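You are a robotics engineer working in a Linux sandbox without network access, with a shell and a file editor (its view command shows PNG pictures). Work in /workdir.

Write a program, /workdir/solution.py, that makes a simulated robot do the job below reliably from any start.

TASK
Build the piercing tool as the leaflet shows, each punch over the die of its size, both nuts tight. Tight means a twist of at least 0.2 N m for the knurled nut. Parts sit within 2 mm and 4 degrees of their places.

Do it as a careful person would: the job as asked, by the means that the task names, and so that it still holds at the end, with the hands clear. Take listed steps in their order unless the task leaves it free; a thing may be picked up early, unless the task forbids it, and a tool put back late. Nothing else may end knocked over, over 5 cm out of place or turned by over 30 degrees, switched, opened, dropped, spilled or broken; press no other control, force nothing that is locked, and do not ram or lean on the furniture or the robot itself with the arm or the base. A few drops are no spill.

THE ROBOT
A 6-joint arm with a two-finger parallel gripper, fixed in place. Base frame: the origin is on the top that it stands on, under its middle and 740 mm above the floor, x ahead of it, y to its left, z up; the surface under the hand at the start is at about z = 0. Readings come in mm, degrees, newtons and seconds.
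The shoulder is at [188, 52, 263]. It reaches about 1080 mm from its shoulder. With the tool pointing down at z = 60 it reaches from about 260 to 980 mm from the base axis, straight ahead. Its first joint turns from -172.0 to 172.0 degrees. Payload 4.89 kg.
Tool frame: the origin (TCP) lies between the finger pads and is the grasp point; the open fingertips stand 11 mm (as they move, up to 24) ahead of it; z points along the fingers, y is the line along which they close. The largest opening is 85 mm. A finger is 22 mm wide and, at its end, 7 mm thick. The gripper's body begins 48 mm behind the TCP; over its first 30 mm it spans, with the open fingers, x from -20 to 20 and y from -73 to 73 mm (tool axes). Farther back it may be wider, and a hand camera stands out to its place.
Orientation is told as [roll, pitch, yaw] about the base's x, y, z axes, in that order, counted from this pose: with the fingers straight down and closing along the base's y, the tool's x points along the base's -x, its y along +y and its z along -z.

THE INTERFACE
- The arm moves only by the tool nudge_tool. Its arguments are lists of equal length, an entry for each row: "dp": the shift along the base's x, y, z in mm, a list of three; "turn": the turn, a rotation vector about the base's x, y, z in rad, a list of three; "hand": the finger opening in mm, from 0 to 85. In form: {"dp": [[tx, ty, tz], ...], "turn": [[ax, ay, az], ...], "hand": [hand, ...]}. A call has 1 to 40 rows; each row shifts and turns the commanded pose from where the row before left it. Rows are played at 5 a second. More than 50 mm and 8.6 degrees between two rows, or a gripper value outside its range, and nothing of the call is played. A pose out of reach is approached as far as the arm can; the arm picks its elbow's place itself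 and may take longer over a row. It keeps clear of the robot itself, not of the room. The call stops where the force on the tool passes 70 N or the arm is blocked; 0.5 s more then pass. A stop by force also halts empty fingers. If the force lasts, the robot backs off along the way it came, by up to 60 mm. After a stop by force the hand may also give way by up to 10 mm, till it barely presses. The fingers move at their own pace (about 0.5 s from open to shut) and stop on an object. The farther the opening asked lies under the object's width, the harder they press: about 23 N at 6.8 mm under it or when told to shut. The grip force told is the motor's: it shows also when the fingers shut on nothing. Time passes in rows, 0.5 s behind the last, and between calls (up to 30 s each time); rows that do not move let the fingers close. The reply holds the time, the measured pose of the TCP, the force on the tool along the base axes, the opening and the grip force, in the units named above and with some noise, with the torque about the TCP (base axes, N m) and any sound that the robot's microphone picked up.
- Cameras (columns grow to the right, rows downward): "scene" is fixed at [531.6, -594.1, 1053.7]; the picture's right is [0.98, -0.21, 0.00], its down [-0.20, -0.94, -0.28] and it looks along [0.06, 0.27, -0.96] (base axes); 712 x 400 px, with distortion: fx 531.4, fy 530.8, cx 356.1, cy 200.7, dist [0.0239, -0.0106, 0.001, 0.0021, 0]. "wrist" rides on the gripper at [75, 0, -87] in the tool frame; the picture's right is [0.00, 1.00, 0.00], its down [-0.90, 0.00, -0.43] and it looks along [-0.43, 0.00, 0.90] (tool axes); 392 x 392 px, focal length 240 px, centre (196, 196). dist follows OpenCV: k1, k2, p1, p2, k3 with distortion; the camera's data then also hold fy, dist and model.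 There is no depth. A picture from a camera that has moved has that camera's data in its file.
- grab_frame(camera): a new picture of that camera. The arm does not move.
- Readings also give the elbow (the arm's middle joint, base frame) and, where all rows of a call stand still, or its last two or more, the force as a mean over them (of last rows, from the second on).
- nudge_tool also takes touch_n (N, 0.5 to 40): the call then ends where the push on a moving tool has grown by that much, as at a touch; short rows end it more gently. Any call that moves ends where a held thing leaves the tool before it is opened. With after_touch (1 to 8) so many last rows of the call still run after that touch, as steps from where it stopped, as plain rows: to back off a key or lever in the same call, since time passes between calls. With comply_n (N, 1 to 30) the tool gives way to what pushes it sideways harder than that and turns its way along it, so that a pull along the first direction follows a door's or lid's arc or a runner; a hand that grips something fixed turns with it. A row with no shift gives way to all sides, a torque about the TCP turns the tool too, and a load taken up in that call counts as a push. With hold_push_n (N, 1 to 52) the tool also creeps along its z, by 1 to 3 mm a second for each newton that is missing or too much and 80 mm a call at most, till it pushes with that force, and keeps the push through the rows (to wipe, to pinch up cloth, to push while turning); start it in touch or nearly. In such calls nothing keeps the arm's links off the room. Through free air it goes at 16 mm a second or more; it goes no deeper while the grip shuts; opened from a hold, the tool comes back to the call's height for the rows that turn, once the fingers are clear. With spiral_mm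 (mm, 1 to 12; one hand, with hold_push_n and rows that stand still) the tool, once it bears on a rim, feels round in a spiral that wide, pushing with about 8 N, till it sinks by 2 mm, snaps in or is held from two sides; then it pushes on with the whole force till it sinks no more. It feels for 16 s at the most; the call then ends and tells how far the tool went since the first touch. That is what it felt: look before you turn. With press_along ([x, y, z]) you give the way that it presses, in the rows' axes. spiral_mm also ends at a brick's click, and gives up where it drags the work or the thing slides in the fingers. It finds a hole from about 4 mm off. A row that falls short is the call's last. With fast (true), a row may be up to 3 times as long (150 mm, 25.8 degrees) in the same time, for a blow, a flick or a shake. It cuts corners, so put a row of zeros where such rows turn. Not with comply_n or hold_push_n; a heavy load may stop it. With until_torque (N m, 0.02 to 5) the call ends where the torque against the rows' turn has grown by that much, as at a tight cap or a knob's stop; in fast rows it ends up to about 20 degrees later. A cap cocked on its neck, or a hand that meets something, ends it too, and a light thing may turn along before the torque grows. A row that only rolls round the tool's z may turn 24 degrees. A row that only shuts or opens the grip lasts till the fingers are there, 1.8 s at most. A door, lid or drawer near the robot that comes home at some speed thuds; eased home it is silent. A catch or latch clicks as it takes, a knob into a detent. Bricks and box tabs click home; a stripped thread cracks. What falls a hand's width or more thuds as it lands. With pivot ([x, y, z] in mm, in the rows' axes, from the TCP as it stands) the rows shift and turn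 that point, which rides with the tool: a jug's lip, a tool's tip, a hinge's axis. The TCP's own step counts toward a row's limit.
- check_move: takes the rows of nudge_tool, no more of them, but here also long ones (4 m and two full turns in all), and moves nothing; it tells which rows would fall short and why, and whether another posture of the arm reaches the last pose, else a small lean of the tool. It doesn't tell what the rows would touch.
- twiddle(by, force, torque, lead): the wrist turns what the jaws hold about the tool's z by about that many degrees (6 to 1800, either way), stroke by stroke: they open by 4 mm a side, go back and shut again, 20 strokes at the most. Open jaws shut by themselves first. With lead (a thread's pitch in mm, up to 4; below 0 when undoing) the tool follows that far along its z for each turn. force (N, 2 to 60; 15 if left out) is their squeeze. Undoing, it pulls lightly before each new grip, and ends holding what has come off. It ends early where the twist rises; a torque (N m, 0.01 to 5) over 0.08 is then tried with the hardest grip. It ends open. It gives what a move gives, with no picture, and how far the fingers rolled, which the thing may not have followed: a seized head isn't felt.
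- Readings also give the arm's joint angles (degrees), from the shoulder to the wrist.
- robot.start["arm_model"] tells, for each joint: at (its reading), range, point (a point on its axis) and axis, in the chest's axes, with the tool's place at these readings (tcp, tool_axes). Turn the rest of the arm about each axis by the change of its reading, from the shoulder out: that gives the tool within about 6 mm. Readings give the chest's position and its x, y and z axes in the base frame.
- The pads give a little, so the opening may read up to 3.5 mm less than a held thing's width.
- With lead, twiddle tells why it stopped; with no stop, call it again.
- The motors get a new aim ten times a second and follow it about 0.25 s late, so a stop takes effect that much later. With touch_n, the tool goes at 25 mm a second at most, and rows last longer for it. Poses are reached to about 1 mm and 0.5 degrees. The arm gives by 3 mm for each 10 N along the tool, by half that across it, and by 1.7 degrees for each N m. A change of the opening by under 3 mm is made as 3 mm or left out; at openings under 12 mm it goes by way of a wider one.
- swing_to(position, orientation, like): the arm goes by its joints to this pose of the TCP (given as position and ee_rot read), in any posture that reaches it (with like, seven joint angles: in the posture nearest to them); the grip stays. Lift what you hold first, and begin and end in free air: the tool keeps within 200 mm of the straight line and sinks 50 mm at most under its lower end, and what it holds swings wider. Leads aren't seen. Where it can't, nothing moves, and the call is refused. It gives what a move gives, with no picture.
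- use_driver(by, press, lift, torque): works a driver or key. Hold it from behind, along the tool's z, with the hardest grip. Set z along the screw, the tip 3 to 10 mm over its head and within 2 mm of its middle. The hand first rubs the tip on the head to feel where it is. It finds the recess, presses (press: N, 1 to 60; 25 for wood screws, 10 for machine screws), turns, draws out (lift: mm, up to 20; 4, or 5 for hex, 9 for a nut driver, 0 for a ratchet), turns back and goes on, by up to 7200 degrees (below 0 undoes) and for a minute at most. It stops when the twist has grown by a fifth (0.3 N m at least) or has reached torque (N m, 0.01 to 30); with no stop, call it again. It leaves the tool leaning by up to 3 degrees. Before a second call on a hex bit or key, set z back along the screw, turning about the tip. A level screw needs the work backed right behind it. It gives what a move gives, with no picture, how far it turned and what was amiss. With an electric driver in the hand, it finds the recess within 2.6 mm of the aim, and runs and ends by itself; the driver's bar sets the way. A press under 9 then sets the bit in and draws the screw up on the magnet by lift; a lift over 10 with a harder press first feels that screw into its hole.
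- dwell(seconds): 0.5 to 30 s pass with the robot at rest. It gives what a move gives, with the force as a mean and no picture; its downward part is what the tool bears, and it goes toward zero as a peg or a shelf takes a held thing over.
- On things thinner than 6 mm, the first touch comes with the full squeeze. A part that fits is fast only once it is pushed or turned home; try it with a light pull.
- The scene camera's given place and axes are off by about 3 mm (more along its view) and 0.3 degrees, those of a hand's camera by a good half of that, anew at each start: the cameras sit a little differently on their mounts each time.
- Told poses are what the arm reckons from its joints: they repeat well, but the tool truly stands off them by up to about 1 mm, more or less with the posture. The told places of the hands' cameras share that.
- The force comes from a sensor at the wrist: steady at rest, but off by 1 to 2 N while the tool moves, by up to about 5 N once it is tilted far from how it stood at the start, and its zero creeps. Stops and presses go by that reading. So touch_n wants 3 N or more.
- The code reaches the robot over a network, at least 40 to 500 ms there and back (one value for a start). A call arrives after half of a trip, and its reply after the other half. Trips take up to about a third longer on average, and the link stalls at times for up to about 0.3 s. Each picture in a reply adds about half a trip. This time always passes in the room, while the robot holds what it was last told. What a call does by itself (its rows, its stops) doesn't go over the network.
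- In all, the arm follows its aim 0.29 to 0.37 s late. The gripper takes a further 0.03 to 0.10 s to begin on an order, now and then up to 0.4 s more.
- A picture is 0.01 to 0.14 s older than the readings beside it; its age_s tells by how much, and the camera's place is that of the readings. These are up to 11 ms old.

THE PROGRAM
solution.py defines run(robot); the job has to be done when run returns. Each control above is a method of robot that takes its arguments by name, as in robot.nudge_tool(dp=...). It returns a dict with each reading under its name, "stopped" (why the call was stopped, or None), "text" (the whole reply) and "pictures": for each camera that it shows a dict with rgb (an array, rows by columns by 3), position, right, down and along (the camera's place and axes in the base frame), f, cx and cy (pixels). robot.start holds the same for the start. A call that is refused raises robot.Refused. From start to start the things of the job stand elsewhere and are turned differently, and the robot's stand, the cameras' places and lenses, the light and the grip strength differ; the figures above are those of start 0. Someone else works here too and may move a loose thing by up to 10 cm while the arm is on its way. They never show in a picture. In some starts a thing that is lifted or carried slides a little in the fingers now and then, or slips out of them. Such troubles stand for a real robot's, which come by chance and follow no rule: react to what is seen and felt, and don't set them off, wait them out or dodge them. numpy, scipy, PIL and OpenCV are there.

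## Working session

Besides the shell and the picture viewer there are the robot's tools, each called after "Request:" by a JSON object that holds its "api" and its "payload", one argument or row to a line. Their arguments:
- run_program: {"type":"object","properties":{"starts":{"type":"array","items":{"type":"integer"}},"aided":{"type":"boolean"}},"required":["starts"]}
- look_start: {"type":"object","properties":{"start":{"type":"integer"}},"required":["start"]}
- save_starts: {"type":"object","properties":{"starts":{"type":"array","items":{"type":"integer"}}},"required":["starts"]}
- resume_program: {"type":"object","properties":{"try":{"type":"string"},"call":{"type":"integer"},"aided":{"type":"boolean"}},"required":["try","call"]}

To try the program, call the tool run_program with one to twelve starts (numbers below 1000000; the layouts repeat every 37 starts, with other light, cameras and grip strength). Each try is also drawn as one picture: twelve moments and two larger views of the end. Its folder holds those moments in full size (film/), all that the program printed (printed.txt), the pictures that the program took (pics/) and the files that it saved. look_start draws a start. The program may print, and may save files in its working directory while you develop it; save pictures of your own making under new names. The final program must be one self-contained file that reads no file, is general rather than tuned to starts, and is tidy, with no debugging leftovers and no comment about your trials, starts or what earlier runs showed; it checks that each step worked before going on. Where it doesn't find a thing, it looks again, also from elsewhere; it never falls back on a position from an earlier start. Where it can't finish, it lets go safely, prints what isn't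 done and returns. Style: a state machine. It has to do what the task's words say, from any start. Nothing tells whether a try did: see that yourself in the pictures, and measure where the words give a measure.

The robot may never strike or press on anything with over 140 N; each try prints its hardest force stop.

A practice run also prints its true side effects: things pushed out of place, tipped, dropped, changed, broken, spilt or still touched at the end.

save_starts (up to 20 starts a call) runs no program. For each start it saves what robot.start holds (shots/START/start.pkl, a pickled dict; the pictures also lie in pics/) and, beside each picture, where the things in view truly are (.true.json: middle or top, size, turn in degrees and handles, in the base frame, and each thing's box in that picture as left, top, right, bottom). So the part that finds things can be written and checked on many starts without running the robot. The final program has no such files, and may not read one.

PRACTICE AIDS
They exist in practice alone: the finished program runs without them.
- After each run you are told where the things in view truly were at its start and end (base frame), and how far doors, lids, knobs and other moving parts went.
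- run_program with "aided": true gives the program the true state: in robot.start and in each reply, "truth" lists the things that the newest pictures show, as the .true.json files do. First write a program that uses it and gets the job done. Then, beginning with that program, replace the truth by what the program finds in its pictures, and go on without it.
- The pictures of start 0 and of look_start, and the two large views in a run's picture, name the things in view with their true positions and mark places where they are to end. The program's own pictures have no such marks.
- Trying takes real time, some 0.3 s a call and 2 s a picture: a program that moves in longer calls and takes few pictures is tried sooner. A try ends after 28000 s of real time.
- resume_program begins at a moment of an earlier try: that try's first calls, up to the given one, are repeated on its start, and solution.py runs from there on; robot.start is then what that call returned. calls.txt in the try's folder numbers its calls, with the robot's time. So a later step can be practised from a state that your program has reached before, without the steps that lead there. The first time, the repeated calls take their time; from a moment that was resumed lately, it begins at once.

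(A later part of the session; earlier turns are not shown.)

```bash
cd /workdir && cat src/f_job.py
```

```text
# ---------------------------------------------------------------- the job

SWEEP = [(x, y, 10) for k, x in enumerate((-300, -110, 80, 270, 450)) for y in (-150, 30, 190)[::1 if k % 2 else -1]]
STAGE = [(x, y, 0) for x in range(-200, 340, 20) for y in range(-150, 170, 20)]
AROUND = [(0, 0, 10), (80, 0, 10), (0, 80, 10), (-80, 0, 10), (0, -80, 10)]
PECKS = [[(0, 0), (1, 0), (-1, 0), (0, 1), (0, -1)],
         [(0, 0), (1, 1), (-1, -1), (-1, 1), (1, -1)],
         [(0, 0), (2, 0), (-2, 0), (0, 2), (0, -2)]]
HIGH = 290.0
AIM_GAP = 20.0
HOME = 3.2
TWISTS = (0.3, 0.26, 0.23, 0.23, 0.21)
NUT_HOME = 98.8
PATIENCE = 24


class Job:
    """The state machine: each state is a method that returns the next state."""

    def __init__(self, robot):
        self.arm, self.bench = Arm(robot), Bench()
        self.resume, self.setbacks = self.find_bolster, 0
        self.views = []                 # the pictures of the first look round
        self.part = self.grip = None    # the loose part that is being fetched, and how
        self.tried = []                 # the tool poses at which it was tried before
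        self.last_seen = {}             # where to look first for a part of each shape
        self.spots = []                 # what is left of the search that is going on
        self.held = None                # the part in the hand, in the tool's frame
        self.place = None               # the pose in which it is to be put down
        self.misses = 0                 # how often it failed to go there since it was picked
        self.felt_home = False          # whether it was felt to reach its seat before it was let go
        self.slack_nuts = []            # the nuts that are still to be tightened, the next one last

    def run(self):
        """Whatever cuts a state short, be it a setback or a refused call, leads to recovery and a new try."""
        state = self.find_bolster
        while state and self.setbacks < PATIENCE:
            try:
                state = state()
            except Exception as trouble:
                print(f"{state.__name__}: {trouble}")
                self.setbacks += 1
                state = self.recover
        if state:
            self.give_up()

    def begin(self, state):
        """Go on to a new step, to which later setbacks return."""
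        self.resume, self.setbacks = state, 0
        return state

    # What the states share

    @property
    def bolster(self):
        return self.bench.built[0]

    @property
    def seat(self):
        return SEATS[len(self.bench.built) - 1]

    @property
    def host(self):
        return next(thing for thing in self.bench.built if thing.shape is self.seat.host)

    @property
    def seat_pose(self):
        x, y, _ = apply(self.host.pose, (self.seat.x, 0, self.host.shape.height))
        return frame(self.host.pose[:3, :3], (x, y, self.bolster.pose[2, 3] + self.seat.z))

    @property
    def carried(self):
        """The held part in the base frame."""
        return Thing(self.held.shape, self.arm.pose @ self.held.pose)

    def over_seat(self):
        return np.linalg.norm((self.carried.middle - self.seat_pose[:3, 3])[:2]) < 25

    def gripping(self, shape):
        return self.arm.reading["grip_force"] > 5 and -4 < self.arm.opening - shape.width < 2.5

    def look_at(self, target, distance, floor=TRAVEL_GAP, roll=None):
        """A picture of the target, taken with the empty hand above the floor; None if out of reach."""
        arm, obstacles = self.arm, self.bench.solids()
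        arm.hand = OPEN
        poses = vantages(np.array(target, float), distance, arm.roll if roll is None else roll)
        poses = [pose for pose in poses[room(poses, OPEN, obstacles) > 14] if underside(pose, OPEN) > floor]
        return None if arm.travel(poses[:8], obstacles) is None else arm.look()

    def refit_host(self, view, others=()):
        """Take the host's place from the view, which shares the arm's small errors of the moment."""
        others = [*self.bench.solids(self.host), *others]
        seen = located(self.host, [view], SEATED, others)
        if agreement(seen.shape, seen.pose, view, others)[0] > FOUND:
            self.host.pose = seen.pose

    def sitting(self, place, view):
        """The part that is due, if the view shows it in that place."""
        seen = located(Thing(self.seat.shape, place), [view], SEATED, self.bench.solids())
        need = SITS if self.felt_home else SURE - 0.1 * isinstance(seen.shape, Coil)
        return seen if seen.score > need and apart(seen.pose, place) < 2.5 else None

    def give_over(self, part):
        """The part could not be had where it seemed to be."""
        self.bench.forget(part)
        if not self.spots:
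            self.last_seen[part.shape] = part.middle

    def hover_over(self, tools, height):
        """Take the empty hand over the first of the tool poses that can be reached; tell which."""
        arm, obstacles = self.arm, self.bench.solids()
        index = arm.travel([hover(tool, arm.hand, height, obstacles) for tool in tools], obstacles, (), tools)
        if index is None:
            raise Setback("there is no clear way for the hand")
        return index

    def lift(self, height):
        self.arm.go(straight(self.arm.pose, moved(self.arm.pose, height * UP), DRAW), rest=0)

    def withdraw(self, height):
        """Draw the hand up till it is clear of that height."""
        arm = self.arm
        arm.go(straight(arm.pose, hover(arm.pose, max(arm.hand, arm.opening), height, self.bench.solids())))

    def lift_free(self):
        """Lift the held part off what it rests on, or out of its seat."""
        self.lift(max((self.seat.mouth + AIM_GAP if self.over_seat() else DRAW) - self.carried.floor, 0))

    def carry(self, places, offsets):
        """Take the held part to one of the offsets from the first place that can be reached."""
        options = [(place, offset) for place in places for offset in offsets]
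        tools = [place @ inverse(self.held.pose) for place, _ in options]
        goals = [moved(tool, offset) for tool, (_, offset) in zip(tools, options)]
        index = self.arm.travel(goals, self.bench.solids(), load_of(self.held), tools)
        if index is None:
            self.misses += 1
            raise Setback(f"there is no clear way with the {self.held.shape.name}")
        self.place = options[index][0]

    def descend(self, place, steps, **options):
        """Lower the held part by these steps, steering its foot toward the line over the place."""
        shifts = np.outer(steps, -UP)
        shifts[0, :2] = 0.6 * (place - self.carried.pose)[:2, 3]
        self.arm.play(shifts, **options)
        if not self.gripping(self.held.shape):
            raise Setback(f"the {self.held.shape.name} left the hand")

    def lower(self, place, push):
        """Lower the held part till it bears on something; tell how far above the place that is."""
        heights = [self.carried.pose[2, 3] - place[2, 3]]
        while heights[-1] > -6:
            heights.append(heights[-1] - (1.2 if heights[-1] < 10 or len(heights) < 7 else 5))
        self.descend(place, -np.diff(heights), touch_n=push)
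        return self.carried.pose[2, 3] - place[2, 3]

    def poise(self, place, height):
        """Bring the held part over the place, and from there down to that height."""
        arm = self.arm
        tool = place @ inverse(self.held.pose)
        over = moved(tool, max(arm.pose[2, 3] - tool[2, 3], height + 8) * UP)
        arm.go(straight(arm.pose, over) + straight(over, moved(tool, (height + 5) * UP)), rest=2)
        self.descend(place, [2.5, 2.5], rest=2)

    def let_go(self):
        """Open the hand and draw it up to where it can look at the part."""
        arm, part = self.arm, self.carried
        self.held, self.last_seen[part.shape] = None, part.middle
        arm.set_hand(max(arm.opening, part.shape.width + NARROW))
        self.lift(DRAW)
        arm.hand = part.shape.width + 24
        self.withdraw(part.ceiling + 15)

    # Getting to know the bench

    def find_bolster(self):
        arm = self.arm
        self.bench = Bench()
        arm.go(straight(arm.pose, raised(arm.pose, HIGH + 45, OPEN, ())))
        scene = arm.look("scene")
        centre = scene.along_sight(scene.eye + scene.camera[:3, 2], 0)
        targets = [pose[:3, 3] for pose in find_flat(BOLSTER, Plan([scene], centre, 700, BOLSTER.height, 4.0))]
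        targets += [apply(turn("z", bearing), (600, 0, 0)) for bearing in range(-120, 121, 30)]
        for target in targets:
            view = self.look_at(target, 430, HIGH)
            bolster = view and find_fixture(BOLSTER, [view], target, 250)
            if bolster and bolster.score > FOUND:
                self.bench.built, self.views = [bolster], [scene, view]
                return self.find_leaflet
        raise Setback("the bolster is not to be seen")

    def find_leaflet(self):
        behind = apply(self.bolster.pose, (0, 300, 0))
        for x in (0, -160, 160):
            self.views += filter(None, [self.look_at(apply(self.bolster.pose, (x, 230, 0)), 500, HIGH)])
            guesses = [find_fixture(LEAFLET, [view], behind, 400, self.bolster.solids) for view in self.views]
            leaflet = best(settle(LEAFLET, lined_up(guess, self.views), self.views[1:], (), LEVEL, 10)
                           for guess in guesses if guess and angle(guess.pose[:3, 1], self.bolster.pose[:3, 1]) < 60)
            if leaflet and leaflet.score > 0.55:
                break
        if not leaflet:
            raise Setback("the leaflet is not to be seen")
        self.bench.fixtures = [leaflet]
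        return self.calibrate

    def calibrate(self):
        rolls = np.linspace(140, -140, 5) * np.sign(self.arm.roll)
        views = [self.look_at(self.bolster.middle, distance, 100, roll)
                 for distance, roll in zip((230, 280, 230, 280, 230), rolls)]
        self.views = [view for view in views if view]
        if len(self.views) < 3:
            raise Setback("there are too few views of the bolster")
        guess = settle(BOLSTER, self.bolster.pose, self.views, (), LEVEL, 6)
        self.bolster.pose, self.arm.mount = calibrate(self.views, guess.pose)
        if judged(BOLSTER, self.bolster.pose, self.views, ()).score < 0.55:
            raise Setback("the views of the bolster do not agree")
        return self.begin(self.survey)

    def survey(self):
        bench, middle = self.bench, apply(self.bolster.pose, (70, 30, 0))
        self.views += filter(None, (self.look_at(apply(self.bolster.pose, spot), 290, 110) for spot in SWEEP))
        for shape in (HOLDER, RAILS):
            bench.fixtures += filter(None, [find_fixture(shape, self.views, middle, 560, bench.solids())])
        bench.update(self.views, middle, 560)
        return self.next_part

    # Fetching a part

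    def next_part(self):
        if len(self.bench.built) > len(SEATS):
            return self.begin(self.tighten)
        self.tried, self.spots, self.bench.sought, self.bench.mistaken = [], [], self.seat.shape, []
        return self.begin(self.approach)

    def approach(self):
        """Choose the best grip on a part of the wanted kind, and take the hand over it."""
        def cost(option):
            grip, part = option
            before = sum(apart(tool, grip.tool) < 15 and abs(tool[:3, 1] @ grip.tool[:3, 1]) > 0.9
                         for tool in self.tried)
            return grip.cost + 4 * before - 10 * min(part.score, 0.6) - 100 * bench.in_the_way(part)

        arm, bench, self.resume = self.arm, self.bench, self.approach
        parts = bench.candidates(self.seat.shape)
        if not parts:
            return self.search
        options = [(grip, part) for part in parts
                   for grip in grips(part, self.seat_pose, bench.solids(part), arm.roll)]
        for grip, part in sorted(options, key=cost)[:40]:
            arm.hand = grip.opening
            above = hover(grip.tool, grip.opening, part.ceiling, bench.solids())
            if arm.travel([above], bench.solids(), (), [grip.tool]) is not None:
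                self.part, self.grip = part, grip
                return self.sight
        self.part, self.spots = best(parts), []
        if bench.doubts(self.part) % 2:
            return self.drag
        self.give_over(self.part)
        raise Setback(f"the {self.seat.shape.name} is out of reach")

    def sight(self):
        """Look at the part from over it, and set the grip by what is seen."""
        def change(tool):
            return max(apart(tool, grip.tool) / 10, angle(tool[:3, 2], grip.tool[:3, 2]) / 7,
                       angle(tool[:3, 1], grip.tool[:3, 1]) / 20)

        bench, grip, shape = self.bench, self.grip, self.part.shape
        bench.update([self.arm.look()], self.part.middle, 60, astray=self.setbacks > 0)
        in_part = inverse(self.part.pose) @ grip.tool
        for part in bench.candidates(shape):
            tool = min(part.pose @ shape.twins @ in_part, key=change)
            if change(tool) < 1 and np.isfinite(drawbacks(tool, grip.opening, bench.solids())[0]):
                self.part, grip.tool = part, tool
                return self.pick
        if not any(np.linalg.norm(part.middle - self.part.middle) < 12 for part in bench.candidates(shape)):
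            self.give_over(self.part)
        self.tried.append(grip.tool)
        raise Setback(f"the {shape.name} is not as it was")

    def search(self):
        """Look for the part where it was last seen, round that spot and then all over the bench."""
        bench, shape = self.bench, self.seat.shape
        if not self.spots:
            centre = self.last_seen.get(shape, self.bolster.middle) * (1, 1, 0)
            sweep = sorted(apply(self.bolster.pose, SWEEP), key=lambda spot: np.linalg.norm(spot - centre))
            self.spots = [*centre + AROUND, *sweep]
        spot = self.spots.pop(0)
        roll = (67 * self.setbacks + 40 * len(self.spots)) % 280 - 140 if self.setbacks > 3 else None
        view = self.look_at(spot, 270, 110, roll)
        if view:
            bench.update([view], spot, 140, astray=True)
        found = len(bench.candidates(shape))
        if found >= bench.wanted(shape) or found and len(self.spots) <= len(SWEEP):
            return self.approach
        if view and self.sitting(self.seat_pose, view):
            self.resume, self.place = self.check, self.seat_pose
            return self.check
        if not self.spots:
            self.setbacks += 4
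            raise Setback(f"the {shape.name} is not to be seen")
        return self.search

    def drag(self):
        """Slide a part that leaves no room for a proper grip into the open."""
        arm, part, obstacles = self.arm, self.part, self.bench.solids(self.part)
        self.give_over(part)
        arm.hand = opening = part.shape.height + WIDE if by_ends(part) else max(part.shape.width - 30, 0)
        options = [(tool, step) for step in escapes(part, obstacles, self.bolster.middle)[:8]
                   for tool in drags(part, opening, step, obstacles, arm.roll)[:3]]
        tool, step = options[self.hover_over([tool for tool, _ in options], part.ceiling)]
        self.last_seen[part.shape] = part.middle + step
        arm.go(straight(arm.pose, moved(tool, 7 * UP)), touch_n=6)
        touched = arm.play([-1.2 * UP] * (5 if by_ends(part) else 12), touch_n=4)
        if by_ends(part):
            arm.set_hand(part.shape.height - 12, rest=4)
            arm.play([step / 10] * 10, rest=1, touch_n=10)
            arm.set_hand(opening)
        elif touched:
            arm.play([step / 30] * 30, rest=2, hold_push_n=18)
        self.lift(DRAW)
        self.setbacks += 1
        return self.search

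    def pick(self):
        arm, grip, shape = self.arm, self.grip, self.part.shape
        near = moved(grip.tool, DRAW * UP)
        self.tried.append(grip.tool)
        arm.go([*straight(arm.pose, near), *straight(near, grip.tool)], touch_n=6)
        arm.set_hand(shape.width - 12, rest=4)
        if not self.gripping(shape):
            arm.set_hand(max(arm.opening + NARROW, grip.opening))
            self.bench.mistaken.append(self.part.middle)
            raise Setback(f"the fingers missed the {shape.name}")
        off = apply(inverse(grip.tool), arm.pose[:3, 3]) * (1, 0, 1)
        self.held, self.misses, self.spots = Thing(shape, moved(grip.held, -off), self.part.score), 0, []
        self.bench.loose.remove(self.part)
        self.tried.pop()
        self.lift(DRAW)
        return self.aim if grip.direct else self.stage

    def stage(self):
        """Set the part down on a bare spot, where it can be taken with a better grip."""
        arm, obstacles, shape = self.arm, self.bench.solids(), self.held.shape
        spots = bare_spots(apply(self.bolster.pose, STAGE), shape, obstacles, arm.pose)
        self.carry(layings(self.held, spots, self.seat_pose, obstacles, arm.roll), [TRAVEL_GAP * UP])
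        self.held = in_hand(self.held, arm.pose, arm.look(), self.misses > 0)
        if placings(self.held, [self.place], obstacles):
            self.poise(self.place, 35)
        if self.lower(self.place, 4) > 6 and self.held.score > SITS and self.misses <= len(PECKS):
            self.bench.fixtures.append(Thing(UNKNOWN, shift(*self.carried.middle[:2])))
            self.misses = len(PECKS) + 1
            raise Setback("the spot is not bare")
        self.bench.loose.append(Thing(shape, self.place, FOUND))
        self.let_go()
        self.setbacks += 1
        return self.approach

    # Seating it

    def aim(self):
        """Hold the part over its seat, or a plate beside it, and see how both of them lie."""
        arm, seat, before = self.arm, self.seat, self.held
        ways = placings(before, self.seat_pose @ seat.shape.twins, self.bench.solids(), arm.roll)
        places = [place for place, _ in ways]
        if not places or self.misses >= len(PECKS):
            return self.stage
        aside = (-60, 60, 0) if isinstance(seat.shape, Plate) else (0,)
        self.carry(places, [y * self.bolster.pose[:3, 1] + (seat.mouth + AIM_GAP - seat.z) * UP for y in aside])
        view, twin = arm.look(), inverse(self.seat_pose) @ self.place
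        if not self.gripping(seat.shape):
            raise Setback(f"the {seat.shape.name} left the hand")
        self.held = in_hand(before, arm.pose, view, self.misses > 0)
        self.refit_host(view, self.carried.solids)
        self.place = self.seat_pose @ twin
        if self.held.score < LOST or angle(self.held.pose[:3, 2], before.pose[:3, 2]) > 6 or not placings(
                self.held, [self.place], self.bench.solids()):
            self.misses += 1
            return self.aim
        return self.insert

    def insert(self):
        """Lower the part into its seat; where it catches, try again a little to the side."""
        arm, seat = self.arm, self.seat
        across = unit(arm.pose[:3, 1] * (1, 1, 0))
        self.poise(self.place, seat.mouth + 3 - seat.z)
        for count, (x, y) in enumerate(PECKS[self.misses]):
            place = moved(self.place, x * np.cross(across, UP) + y * across)
            if count:
                arm.play([4 * UP, (place - self.carried.pose)[:3, 3] * (1, 1, 0)], rest=2)
            if self.lower(place, 7 if count else 7 + 4 * self.misses) < min(HOME, (seat.mouth - seat.z) / 3):
                return self.release
        self.misses += 1
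        raise Setback(f"the {seat.shape.name} does not go home")

    def release(self):
        self.resume, self.felt_home = self.check, True
        self.let_go()
        return self.check

    def check(self):
        """See that the part sits in its seat; if it doesn't, it has to be found again."""
        bench, shape = self.bench, self.seat.shape
        for distance in (None, 240):
            view = self.look_at(self.place[:3, 3], distance) if distance else self.arm.look()
            seen = view and self.sitting(self.place, view)
            if seen:
                self.refit_host(view, seen.solids)
                bench.built.append(Thing(shape, frame(self.seat_pose[:3, :3], seen.pose[:3, 3]), seen.score))
                self.felt_home = False
                return self.begin(self.run_down) if shape is NUT else self.next_part
        self.resume, self.felt_home = self.search, False
        raise Setback(f"the {shape.name} is not in its seat")

    # The nuts

    def screw(self, nut, degrees, torque):
        """Turn a nut on its stud by up to so much; tell the twist that it came up against, if any."""
        arm, bench = self.arm, self.bench
        arm.hand = NUT.width + WIDE
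        tools = nut.pose @ NUT.twins @ grip_frame(NUT.width, NUT.holds[0])
        costs = drawbacks(tools, arm.hand, bench.solids(), arm.roll)
        tools = np.roll(tools[np.argsort(costs)[:np.isfinite(costs).sum()]], -3 * self.setbacks, 0)
        index = self.hover_over(tools, nut.ceiling + 15)
        view, others = arm.look(), bench.solids(nut)
        seen = located(Thing(NUT, slide(NUT, nut.pose, view, 6, others)[1]), [view], ON_STUD, others)
        if seen.score < SITS:
            raise Setback("the nut is not to be seen on its stud")
        arm.go(straight(arm.pose, moved(tools[index], seen.middle - nut.middle)), touch_n=6)
        turned, twist, play = 0.0, 0.0, max(seen.pose[2, 3] - self.bolster.pose[2, 3] - NUT_HOME, 0)
        while degrees - turned > 20 and not twist:
            rolled, twist = arm.twiddle(min(degrees - turned, 1800), THREAD_PITCH, torque)
            turned += max(rolled, 20)
            nut.pose = moved(seen.pose, -min(turned / 360 * THREAD_PITCH, play) * UP)
        self.lift(DRAW)
        return twist

    def run_down(self):
        """Screw the nut nearly home; tightened alone, it would tip the backing plate."""
        nut = self.bench.built[-1]
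        self.screw(nut, (nut.pose[2, 3] - self.bolster.pose[2, 3] - NUT_HOME - 0.7) / THREAD_PITCH * 360, TWISTS[0])
        self.slack_nuts = [thing for thing in self.bench.built if thing.shape is NUT] * 2
        return self.next_part

    def tighten(self):
        """Tighten the nuts by turns, twice each; where the fingers slip, ask for a twist that they can show."""
        nut = self.slack_nuts[-1]
        twist = self.screw(nut, 720, TWISTS[min(self.setbacks, len(TWISTS) - 1)])
        if twist < TWISTS[-1] or nut.pose[2, 3] - self.bolster.pose[2, 3] > NUT_HOME + 3:
            raise Setback("the nut is not tight yet")
        self.slack_nuts.pop()
        return self.begin(self.tighten if self.slack_nuts else self.square)

    def square(self):
        """Tightening twists the upper plates on the pillars; turn them back in line with the bolster."""
        arm, bench = self.arm, self.bench
        plate = next(thing for thing in bench.built if thing.shape is PUNCH_PLATE)
        view = self.look_at(plate.middle, 210)
        for thing in (self.bolster, plate) if view else ():
            thing.pose = fit(thing.shape, thing.pose, [view], LEVEL, bench.solids(thing))
        true = self.bolster.pose @ shift(z=PLATE_Z)
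        ends = [(x, 0, 0) for x in PILLAR_X]
        if np.abs(apply(plate.pose, ends) - apply(true, ends))[:, :2].max() < 0.9 or self.setbacks > 2:
            return self.finish
        grips = spun(np.eye(4), (0, 180)) @ grip_frame(PUNCH_PLATE.width, PUNCH_PLATE.holds[0])
        arm.hand = PUNCH_PLATE.width + WIDE
        grip = grips[self.hover_over(plate.pose @ grips, bench.built[-1].ceiling)]
        arm.go(straight(arm.pose, plate.pose @ grip), touch_n=6)
        arm.set_hand(PUNCH_PLATE.width - 12, rest=4)
        for _ in range(2):
            arm.follow(straight(arm.pose, moved(true @ grip, (arm.pose - true @ grip)[2, 3] * UP)), rest=3)
        arm.set_hand(PUNCH_PLATE.width + WIDE)
        self.withdraw(bench.built[-1].ceiling)
        plate.pose = true
        self.setbacks += 1
        return self.square

    # Ending, well or not

    def recover(self):
        """Get the hand clear of the work, and take up the step again."""
        arm = self.arm
        arm.play([], rest=3)
        if not self.held:
            self.withdraw(max((thing.ceiling + 15 for thing in self.bench.loose + self.bench.built
                               if np.linalg.norm((thing.middle - arm.pose[:3, 3])[:2]) < 60), default=0))
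            return self.resume
        if self.gripping(self.held.shape):
            self.lift_free()
            return self.aim
        self.resume, self.place = self.check if self.over_seat() else self.search, self.seat_pose
        self.let_go()
        return self.resume

    def finish(self):
        self.withdraw(HIGH)
        print("The piercing tool is built and both nuts are tight.")

    def give_up(self):
        """Put down what is in the hand, get clear and say what is left to do."""
        left = [seat.shape.name for seat in SEATS[max(len(self.bench.built) - 1, 0):]]
        try:
            if self.held and self.gripping(self.held.shape):
                self.lift_free()
                self.stage()
            self.withdraw(HIGH)
        except Exception as trouble:
            print(f"give_up: {trouble}")
        print("Not done:", ", ".join(left + ["tightening the nuts"]))


def run(robot):
    Job(robot).run()
```

```bash
cd /workdir && cat t_lf6.py; cat dev.py; cat t_show.py; cat mkres.py; cat src/zz_drop.py src/zz_resume.py
```

```text
from dev import *; import core as C, time
np.set_printoptions(precision=1,suppress=True,linewidth=200)
TR={'039':{93:(553,-35,10),95:(584,-2,8),96:(510,55,9),97:(524,-32,6),99:(518,4,1),101:(533,-20,2),103:(513,7,3),104:(20,-610,90),105:(544,43,8),107:(635,-7,0),108:(480,-54,13)},
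'040':{111:(648,-10,-1),112:(463,97,9),113:(3,-512,95),114:(21,-452,95),115:(542,-20,0),117:(626,8,-2),118:(569,32,6),119:(525,7,11),120:(515,2,3),121:(584,-31,-9),122:(479,-26,21),123:(0,-524,97)},
'042':{125:(507,61,2),126:(635,6,-5),127:(549,-13,-4),129:(543,-28,0),131:(530,-45,6),135:(482,93,-3),137:(483,-13,2),143:(43,-447,91),146:(43,-478,92),147:(417,276,-143),139:(483,-17,4)}}
def err(pose,t):
    T=C.shift(t[0],t[1])@C.turn('z',t[2]); d=C.inverse(T)@pose@C.shift(0,96)
    return np.array([d[0,3],d[1,3],np.degrees(np.arctan2(d[1,0],d[0,0]))])
if __name__=='__main__':
  for b,d in TR.items():
    for s,t in d.items():
        L=getlog(f'{b}_start{s}'); lf=thing(L[-1]['fixtures'][0]); m=L[-1]['mount']
        V1=[view_of(e).silhouette() for e in L if e['tag'] in('find_bolster','find_leaflet') and e['cam']=='wrist']
        V2=[view_of(e,m).silhouette() for e in L if e['tag'] in('calibrate','survey')]
        a=C.settle(C.LEAFLET,lf.pose,V1,(),C.LEVEL,25)
        c=C.settle(C.LEAFLET,a.pose,V2,(),C.LEVEL,12)
        print(s,err(lf.pose,t),round(lf.score,2),'|',err(a.pose,t),round(a.score,2),'|',err(c.pose,t),round(c.score,2))
import numpy as np, cv2, json, pickle
def cam(p):
    R=np.array([p['right'],p['down'],p['along']],float)
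    K=np.array([[p['f'],0,p['cx']],[0,p.get('fy',p['f']),p['cy']],[0,0,1.]])
    return np.array(p['position'],float),R,K,np.array(p.get('dist',np.zeros(5)),float)
def back(p,uv,z=0):
    c,R,K,d=cam(p)
    n=cv2.undistortPoints(np.array(uv,float).reshape(-1,1,2),K,d).reshape(-1,2)
    r=np.c_[n,np.ones(len(n))]@R
    return c+r*((z-c[2])/r[:,2])[:,None]
def start(s): return pickle.load(open(f'/workdir/shots/{s}/start.pkl','rb'))
def proj(p,P):
    c,R,K,d=cam(p)
    q=(np.asarray(P,float).reshape(-1,3)-c)@R.T
    return cv2.projectPoints(q,np.zeros(3),np.zeros(3),K,d)[0].reshape(-1,2)
def rect(p,o,ex,ey,xr,yr,s=6,grid=10):
    xs=np.arange(xr[0],xr[1],1/s); ys=np.arange(yr[1],yr[0],-1/s)
    X,Y=np.meshgrid(xs,ys); P=np.array(o)+X[...,None]*np.array(ex)+Y[...,None]*np.array(ey)
    uv=proj(p,P).reshape(*X.shape,2).astype(np.float32)-0.5
    im=cv2.remap(p['rgb'][...,::-1],uv[...,0],uv[...,1],cv2.INTER_CUBIC)
    if grid:
        for x in np.arange(np.ceil(xr[0]/grid)*grid,xr[1],grid):
            i=int(round((x-xr[0])*s)); cv2.line(im,(i,0),(i,8),(0,0,255),1); cv2.putText(im,str(int(x)),(i-8,20),0,0.35,(0,0,255),1)
            for y in np.arange(np.ceil(yr[0]/grid)*grid,yr[1],grid): cv2.circle(im,(i,int(round((yr[1]-y)*s))),1,(0,0,255),-1)
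        for y in np.arange(np.ceil(yr[0]/grid)*grid,yr[1],grid):
            i=int(round((yr[1]-y)*s)); cv2.putText(im,str(int(y)),(2,i+3),0,0.35,(0,0,255),1)
    return im
def load(run,n,c='wrist'): return pickle.load(open(f'/workdir/runs/{run}/{n}.pkl','rb'))['pictures'][c]
import os,glob
STARTS=sorted(int(os.path.basename(d)) for d in glob.glob('/workdir/shots/*') if os.path.exists(d+'/start.pkl'))
def truth(s):
    T=json.load(open(f'/workdir/shots/{s}/pics/000_scene.true.json'))['things']
    return T
def bolster_truth(s):
    T=truth(s); p=[t for t in T if t['name']=='guide pillar'][0]; a=np.radians(p['yaw'])
    ex=np.array([np.cos(a),np.sin(a),0]); ey=np.array([-np.sin(a),np.cos(a),0])
    return np.array([*p['centre'][:2],0])-200*ex-90*ey,ex,ey
def draw(view,items,k=2,others=()):
    import core as C
    im=cv2.resize(view.rgb[...,::-1].astype(np.uint8),None,fx=k,fy=k,interpolation=cv2.INTER_CUBIC)
    for it in items:
        shape,pose=it[:2]
        P,T,_=C.outline(shape,pose,view,others)
        uv=(view.project(C.apply(pose,P))+0.5)*k-0.5
        for u in uv: cv2.circle(im,(int(round(u[0])),int(round(u[1]))),0 if k<3 else 1,(0,0,255),-1)
        if len(it)>2 and len(uv): cv2.putText(im,it[2],(int(uv[:,0].max())+2,int(uv[:,1].mean())),0,0.45,(255,255,0),1)
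    return im
def sheet(ims,cols=4,name='tmp/m1.png',h=None):
    if h: ims=[cv2.resize(i,(int(i.shape[1]*h/i.shape[0]),h),interpolation=cv2.INTER_AREA) for i in ims]
    H=max(i.shape[0] for i in ims); W=max(i.shape[1] for i in ims); rows=(len(ims)+cols-1)//cols
    out=np.zeros((rows*H,cols*W,3),np.uint8)
    for k,i in enumerate(ims): out[k//cols*H:k//cols*H+i.shape[0],k%cols*W:k%cols*W+i.shape[1]]=i
    cv2.imwrite(name,out)
class Fake:
    Refused=KeyError
    def __init__(s,e): s.start=e['state']; s.e=e
    def grab_frame(s,camera): return {'pictures':{camera:s.e['pic']}}
def view_of(e,mount=np.eye(4)):
    import core as C
    a=C.Arm(Fake(e)); a.mount=mount; return a.look(e['cam'])
def getlog(run): return pickle.load(open(f'/workdir/runs/{run}/log.pkl','rb'))
def compare(things,T):
    import core as C
    out=[]; used=set()
    for t in T:
        c=[x for x in things if np.hypot(*(x.pose[:2,3]-t['centre'][:2]))<12]
        if not c: out.append(f"MISSING {t['name']} {t['centre']}"); continue
        x=c[0]; used.add(x); mid=C.apply(x.pose,(0,0,t['size'][2]/2 if 'punch plate'==t['name'] else x.shape.height/2)); e=np.hypot(*(mid[:2]-t['centre'][:2]))
        s=f"{x.score:.2f}"
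        bad=x.shape.name!=t['name'] or e>2.0
        if isinstance(x.shape,C.Plate):
            dy=(np.degrees(np.arctan2(x.pose[1,0],x.pose[0,0]))-t['yaw']+180)%360-180
            if x.shape is C.BACKING: dy=(dy+90)%180-90
            tl=C.angle(x.pose[:3,2],C.UP); dz=mid[2]-t['centre'][2]
            bad|=abs(dy)>2 or abs(tl-t['tilt'])>2.5 or abs(dz)>2.5
            if bad: s+=f" dyaw {dy:.0f} tilt {tl:.0f}/{t['tilt']} dz {dz:.1f}"
        out.append(f"[BAD {t['name']} as {x.shape.name} e{e:.1f} {s}]" if bad else s)
    for x in things:
        if x not in used: out.append(f"EXTRA {x.shape.name} {x.pose[:3,3].round()} {x.score:.2f}")
    return ' '.join(out)
def SHAPE(name):
    import core as C
    return {s.name:s for s in C.PLATES+C.TURNED+[C.BOLSTER,C.HOLDER,C.RAILS,C.LEAFLET,C.UNKNOWN]}[name]
def thing(t):
    import core as C
    return t and C.Thing(SHAPE(t[0]),t[1],t[2])
def unpack(e):
    import core as C
    a=C.Arm(Fake(e)); a.mount=e['mount']; v=a.look(e['cam'])
    b=C.Bench(); b.loose=[thing(t) for t in e['loose']]; b.built=[thing(t) for t in e['built']]; b.fixtures=[thing(t) for t in e['fixtures']]
    b.sought=C.SEATS[len(b.built)-1].shape if 0<len(b.built)<=16 else None; b.mistaken=e.get('mistaken',[])
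    return a,v,b,thing(e['held'])
def crop(im,k,c,r):
    x,y=(np.array(c)*k).astype(int); r=int(r*k)
    p=cv2.copyMakeBorder(im,r,r,r,r,cv2.BORDER_CONSTANT)
    return p[y:y+2*r,x:x+2*r]
# usage: t_show.py run:n[:name] ...  -> crops around the named thing (truth) with the current update() result
from dev import *; import core as C, sys
np.set_printoptions(precision=1,suppress=True,linewidth=200)
ims=[]
for a in sys.argv[1:]:
    run,n,*rest=a.split(':'); e=[e for e in getlog(run) if e['n']==int(n)][0]
    arm,v,b,h=unpack(e)
    if h and e['tag'] in('aim','stage'):
        f=C.in_hand(h,arm.pose,v,False); items=[(f.shape,arm.pose@f.pose,f'{f.score:.2f}')]; c=C.Thing(h.shape,arm.pose@h.pose).middle; r=110
    elif e['tag']=='check':
        s=C.located(C.Thing(b.sought,e['place']),[v],C.SEATED,b.solids()); items=[(s.shape,s.pose,f'{s.score:.2f}')]; c=s.middle; r=110
    else:
        c=thing(e['part']).middle
        if rest:
            T=[t for t in e['truth'] if t['name']==b.sought.name]; c=np.array(T[int(rest[0])]['centre'],float)
        b.update([v],c,60,True); items=[(t.shape,t.pose,f'{t.score:.2f}') for t in b.loose if np.linalg.norm(t.middle-c)<100]; r=110
    print(a,e['tag'],[(i[0].name,C.Thing(*i[:2]).middle,i[1][:3,2].round(2),i[2]) for i in items if i[0] is b.sought],[(t['centre'],t['tilt'],t['yaw']) for t in e['truth'] or [] if t['name']==b.sought.name])
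    ims.append(cv2.resize(crop(draw(v,items,3),3,v.project(c),r),(400,400),interpolation=cv2.INTER_AREA))
sheet(ims,4)
# usage: mkres.py run:n:state[:parts[:x,y]] ...   (n must be a move call)
import sys, json, pickle
out=[]
for a in sys.argv[1:]:
    run,n,state,*rest=a.split(':'); M=pickle.load(open(f'runs/{run}/moves.pkl','rb'))
    m=[m for m in M if m['n']<=int(n)][-1]
    out.append(dict(run=run,n=m['n'],state=state,pos=list(map(float,m['position'])),parts=int(rest[0]) if rest else 0,at=[*map(float,rest[1].split(',')),10] if len(rest)>1 else None))
    print(run,m['n'])
json.dump(out,open('tmp/resume.json','w'))

# test harness: lets go of the part now and then while it is carried, to exercise the recovery
import random
DROP_P = {True: 0.15, False: 0.35}
_carry = Job.carry
def carry(self, places, offsets):
    tap = self.arm.robot; key = len(self.bench.built)
    if 'rng' not in tap.__dict__: tap.rng = random.Random(int(sum(tap.start['position']) * 10) + int(tap.start['pictures']['scene']['rgb'].sum())); tap.done = set()
    first = key not in tap.done; tap.done.add(key)
    if not (first and tap.tag == 'aim' and tap.rng.random() < DROP_P[isinstance(self.held.shape, Plate)]):
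        return _carry(self, places, offsets)
    arm = self.arm; play = arm.play
    def dropping(shifts, turns=None, rest=0, **k):
        del arm.play
        n = tap.rng.randint(1, max(min(len(shifts) - 4, 10), 1)); hand = arm.hand
        hands = [float(hand)] * n + [self.held.shape.width + 4.0] * 2
        rows = [[float(v) for v in r] for r in (list(shifts) + [[0, 0, 0]] * 2)[:n + 2]]; tr = [[float(v) for v in r] for r in (list(turns) + [[0, 0, 0]] * 2)[:n + 2]]
        arm.reading = tap.nudge_tool(dp=rows[-40:], turn=tr[-40:], hand=hands[-40:])
        arm.play([], rest=3)
        tap.say(f"  DROP {self.held.shape.name} row {n}/{len(shifts)} at {apply(inverse(self.bolster.pose), self.carried.middle)}")
        return 'the held thing left the tool (test)'
    arm.play = dropping
    try: _carry(self, places, offsets)
    finally: arm.__dict__.pop('play', None)
Job.carry = carry
_recover = Job.recover
def recover(self):
    tap = self.arm.robot
    if self.setbacks >= 11 and not self.held and self.resume in (self.approach, self.check) and self.seat.shape in (*BUSHES, *PUNCHES, NUT):
        tap.say('  SKIP', self.seat.shape.name); print('SKIP', self.seat.shape.name)
        self.withdraw(120)
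        self.bench.built.append(Thing(self.seat.shape, self.seat_pose)); self.spots = []
        return self.next_part
    return _recover(self)
Job.recover = recover

import json
def restore(robot):
    cfg = min(json.load(open('/workdir/tmp/resume.json')), key=lambda c: np.linalg.norm(np.subtract(c['pos'], robot.start['position'])))
    e = [e for e in pickle.load(open(f"/workdir/runs/{cfg['run']}/log.pkl", 'rb')) if e['n'] <= cfg['n']][-1]
    SH = {s.name: s for s in PLATES + TURNED + [BOLSTER, HOLDER, RAILS, LEAFLET, UNKNOWN]}
    T = lambda t: t and Thing(SH[t[0]], t[1], t[2])
    tap = Tap(robot); tap.n = cfg['n']; tap.start = tap.last = robot.start if 'position' in robot.start else e['state']
    job = tap.job = Job(tap); b = job.bench
    b.loose, b.built, b.fixtures = ([T(t) for t in e[k]] for k in ('loose', 'built', 'fixtures'))
    job.arm.mount, job.held, job.place = e['mount'], T(e['held']), e['place']
    job.arm.hand = job.held.shape.width - 12 if job.held else job.arm.opening
    job.resume = job.approach if len(b.built) <= 16 else job.tighten; b.sought = job.seat.shape if len(b.built) <= 16 else None; job.slack_nuts = [t for t in b.built if t.shape is NUT] * 2
    if cfg.get('at'): job.last_seen[job.seat.shape] = np.array(cfg['at'], float)
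    if cfg.get('parts'):
        goal = len(b.built) + cfg['parts']; nxt = job.next_part
        def next_part(): return None if len(b.built) >= goal else nxt()
        job.next_part = next_part
    return tap, job, cfg
def finish_dev(tap):
    pickle.dump(tap.log, open('log.pkl', 'wb')); pickle.dump(tap.moves, open('moves.pkl', 'wb'))
def run(robot):
    tap, job, cfg = restore(robot)
    job.find_bolster = getattr(job, cfg['state'])
    try: job.run()
    except Exception: traceback.print_exc(); tap.say(traceback.format_exc())
    finish_dev(tap)
```

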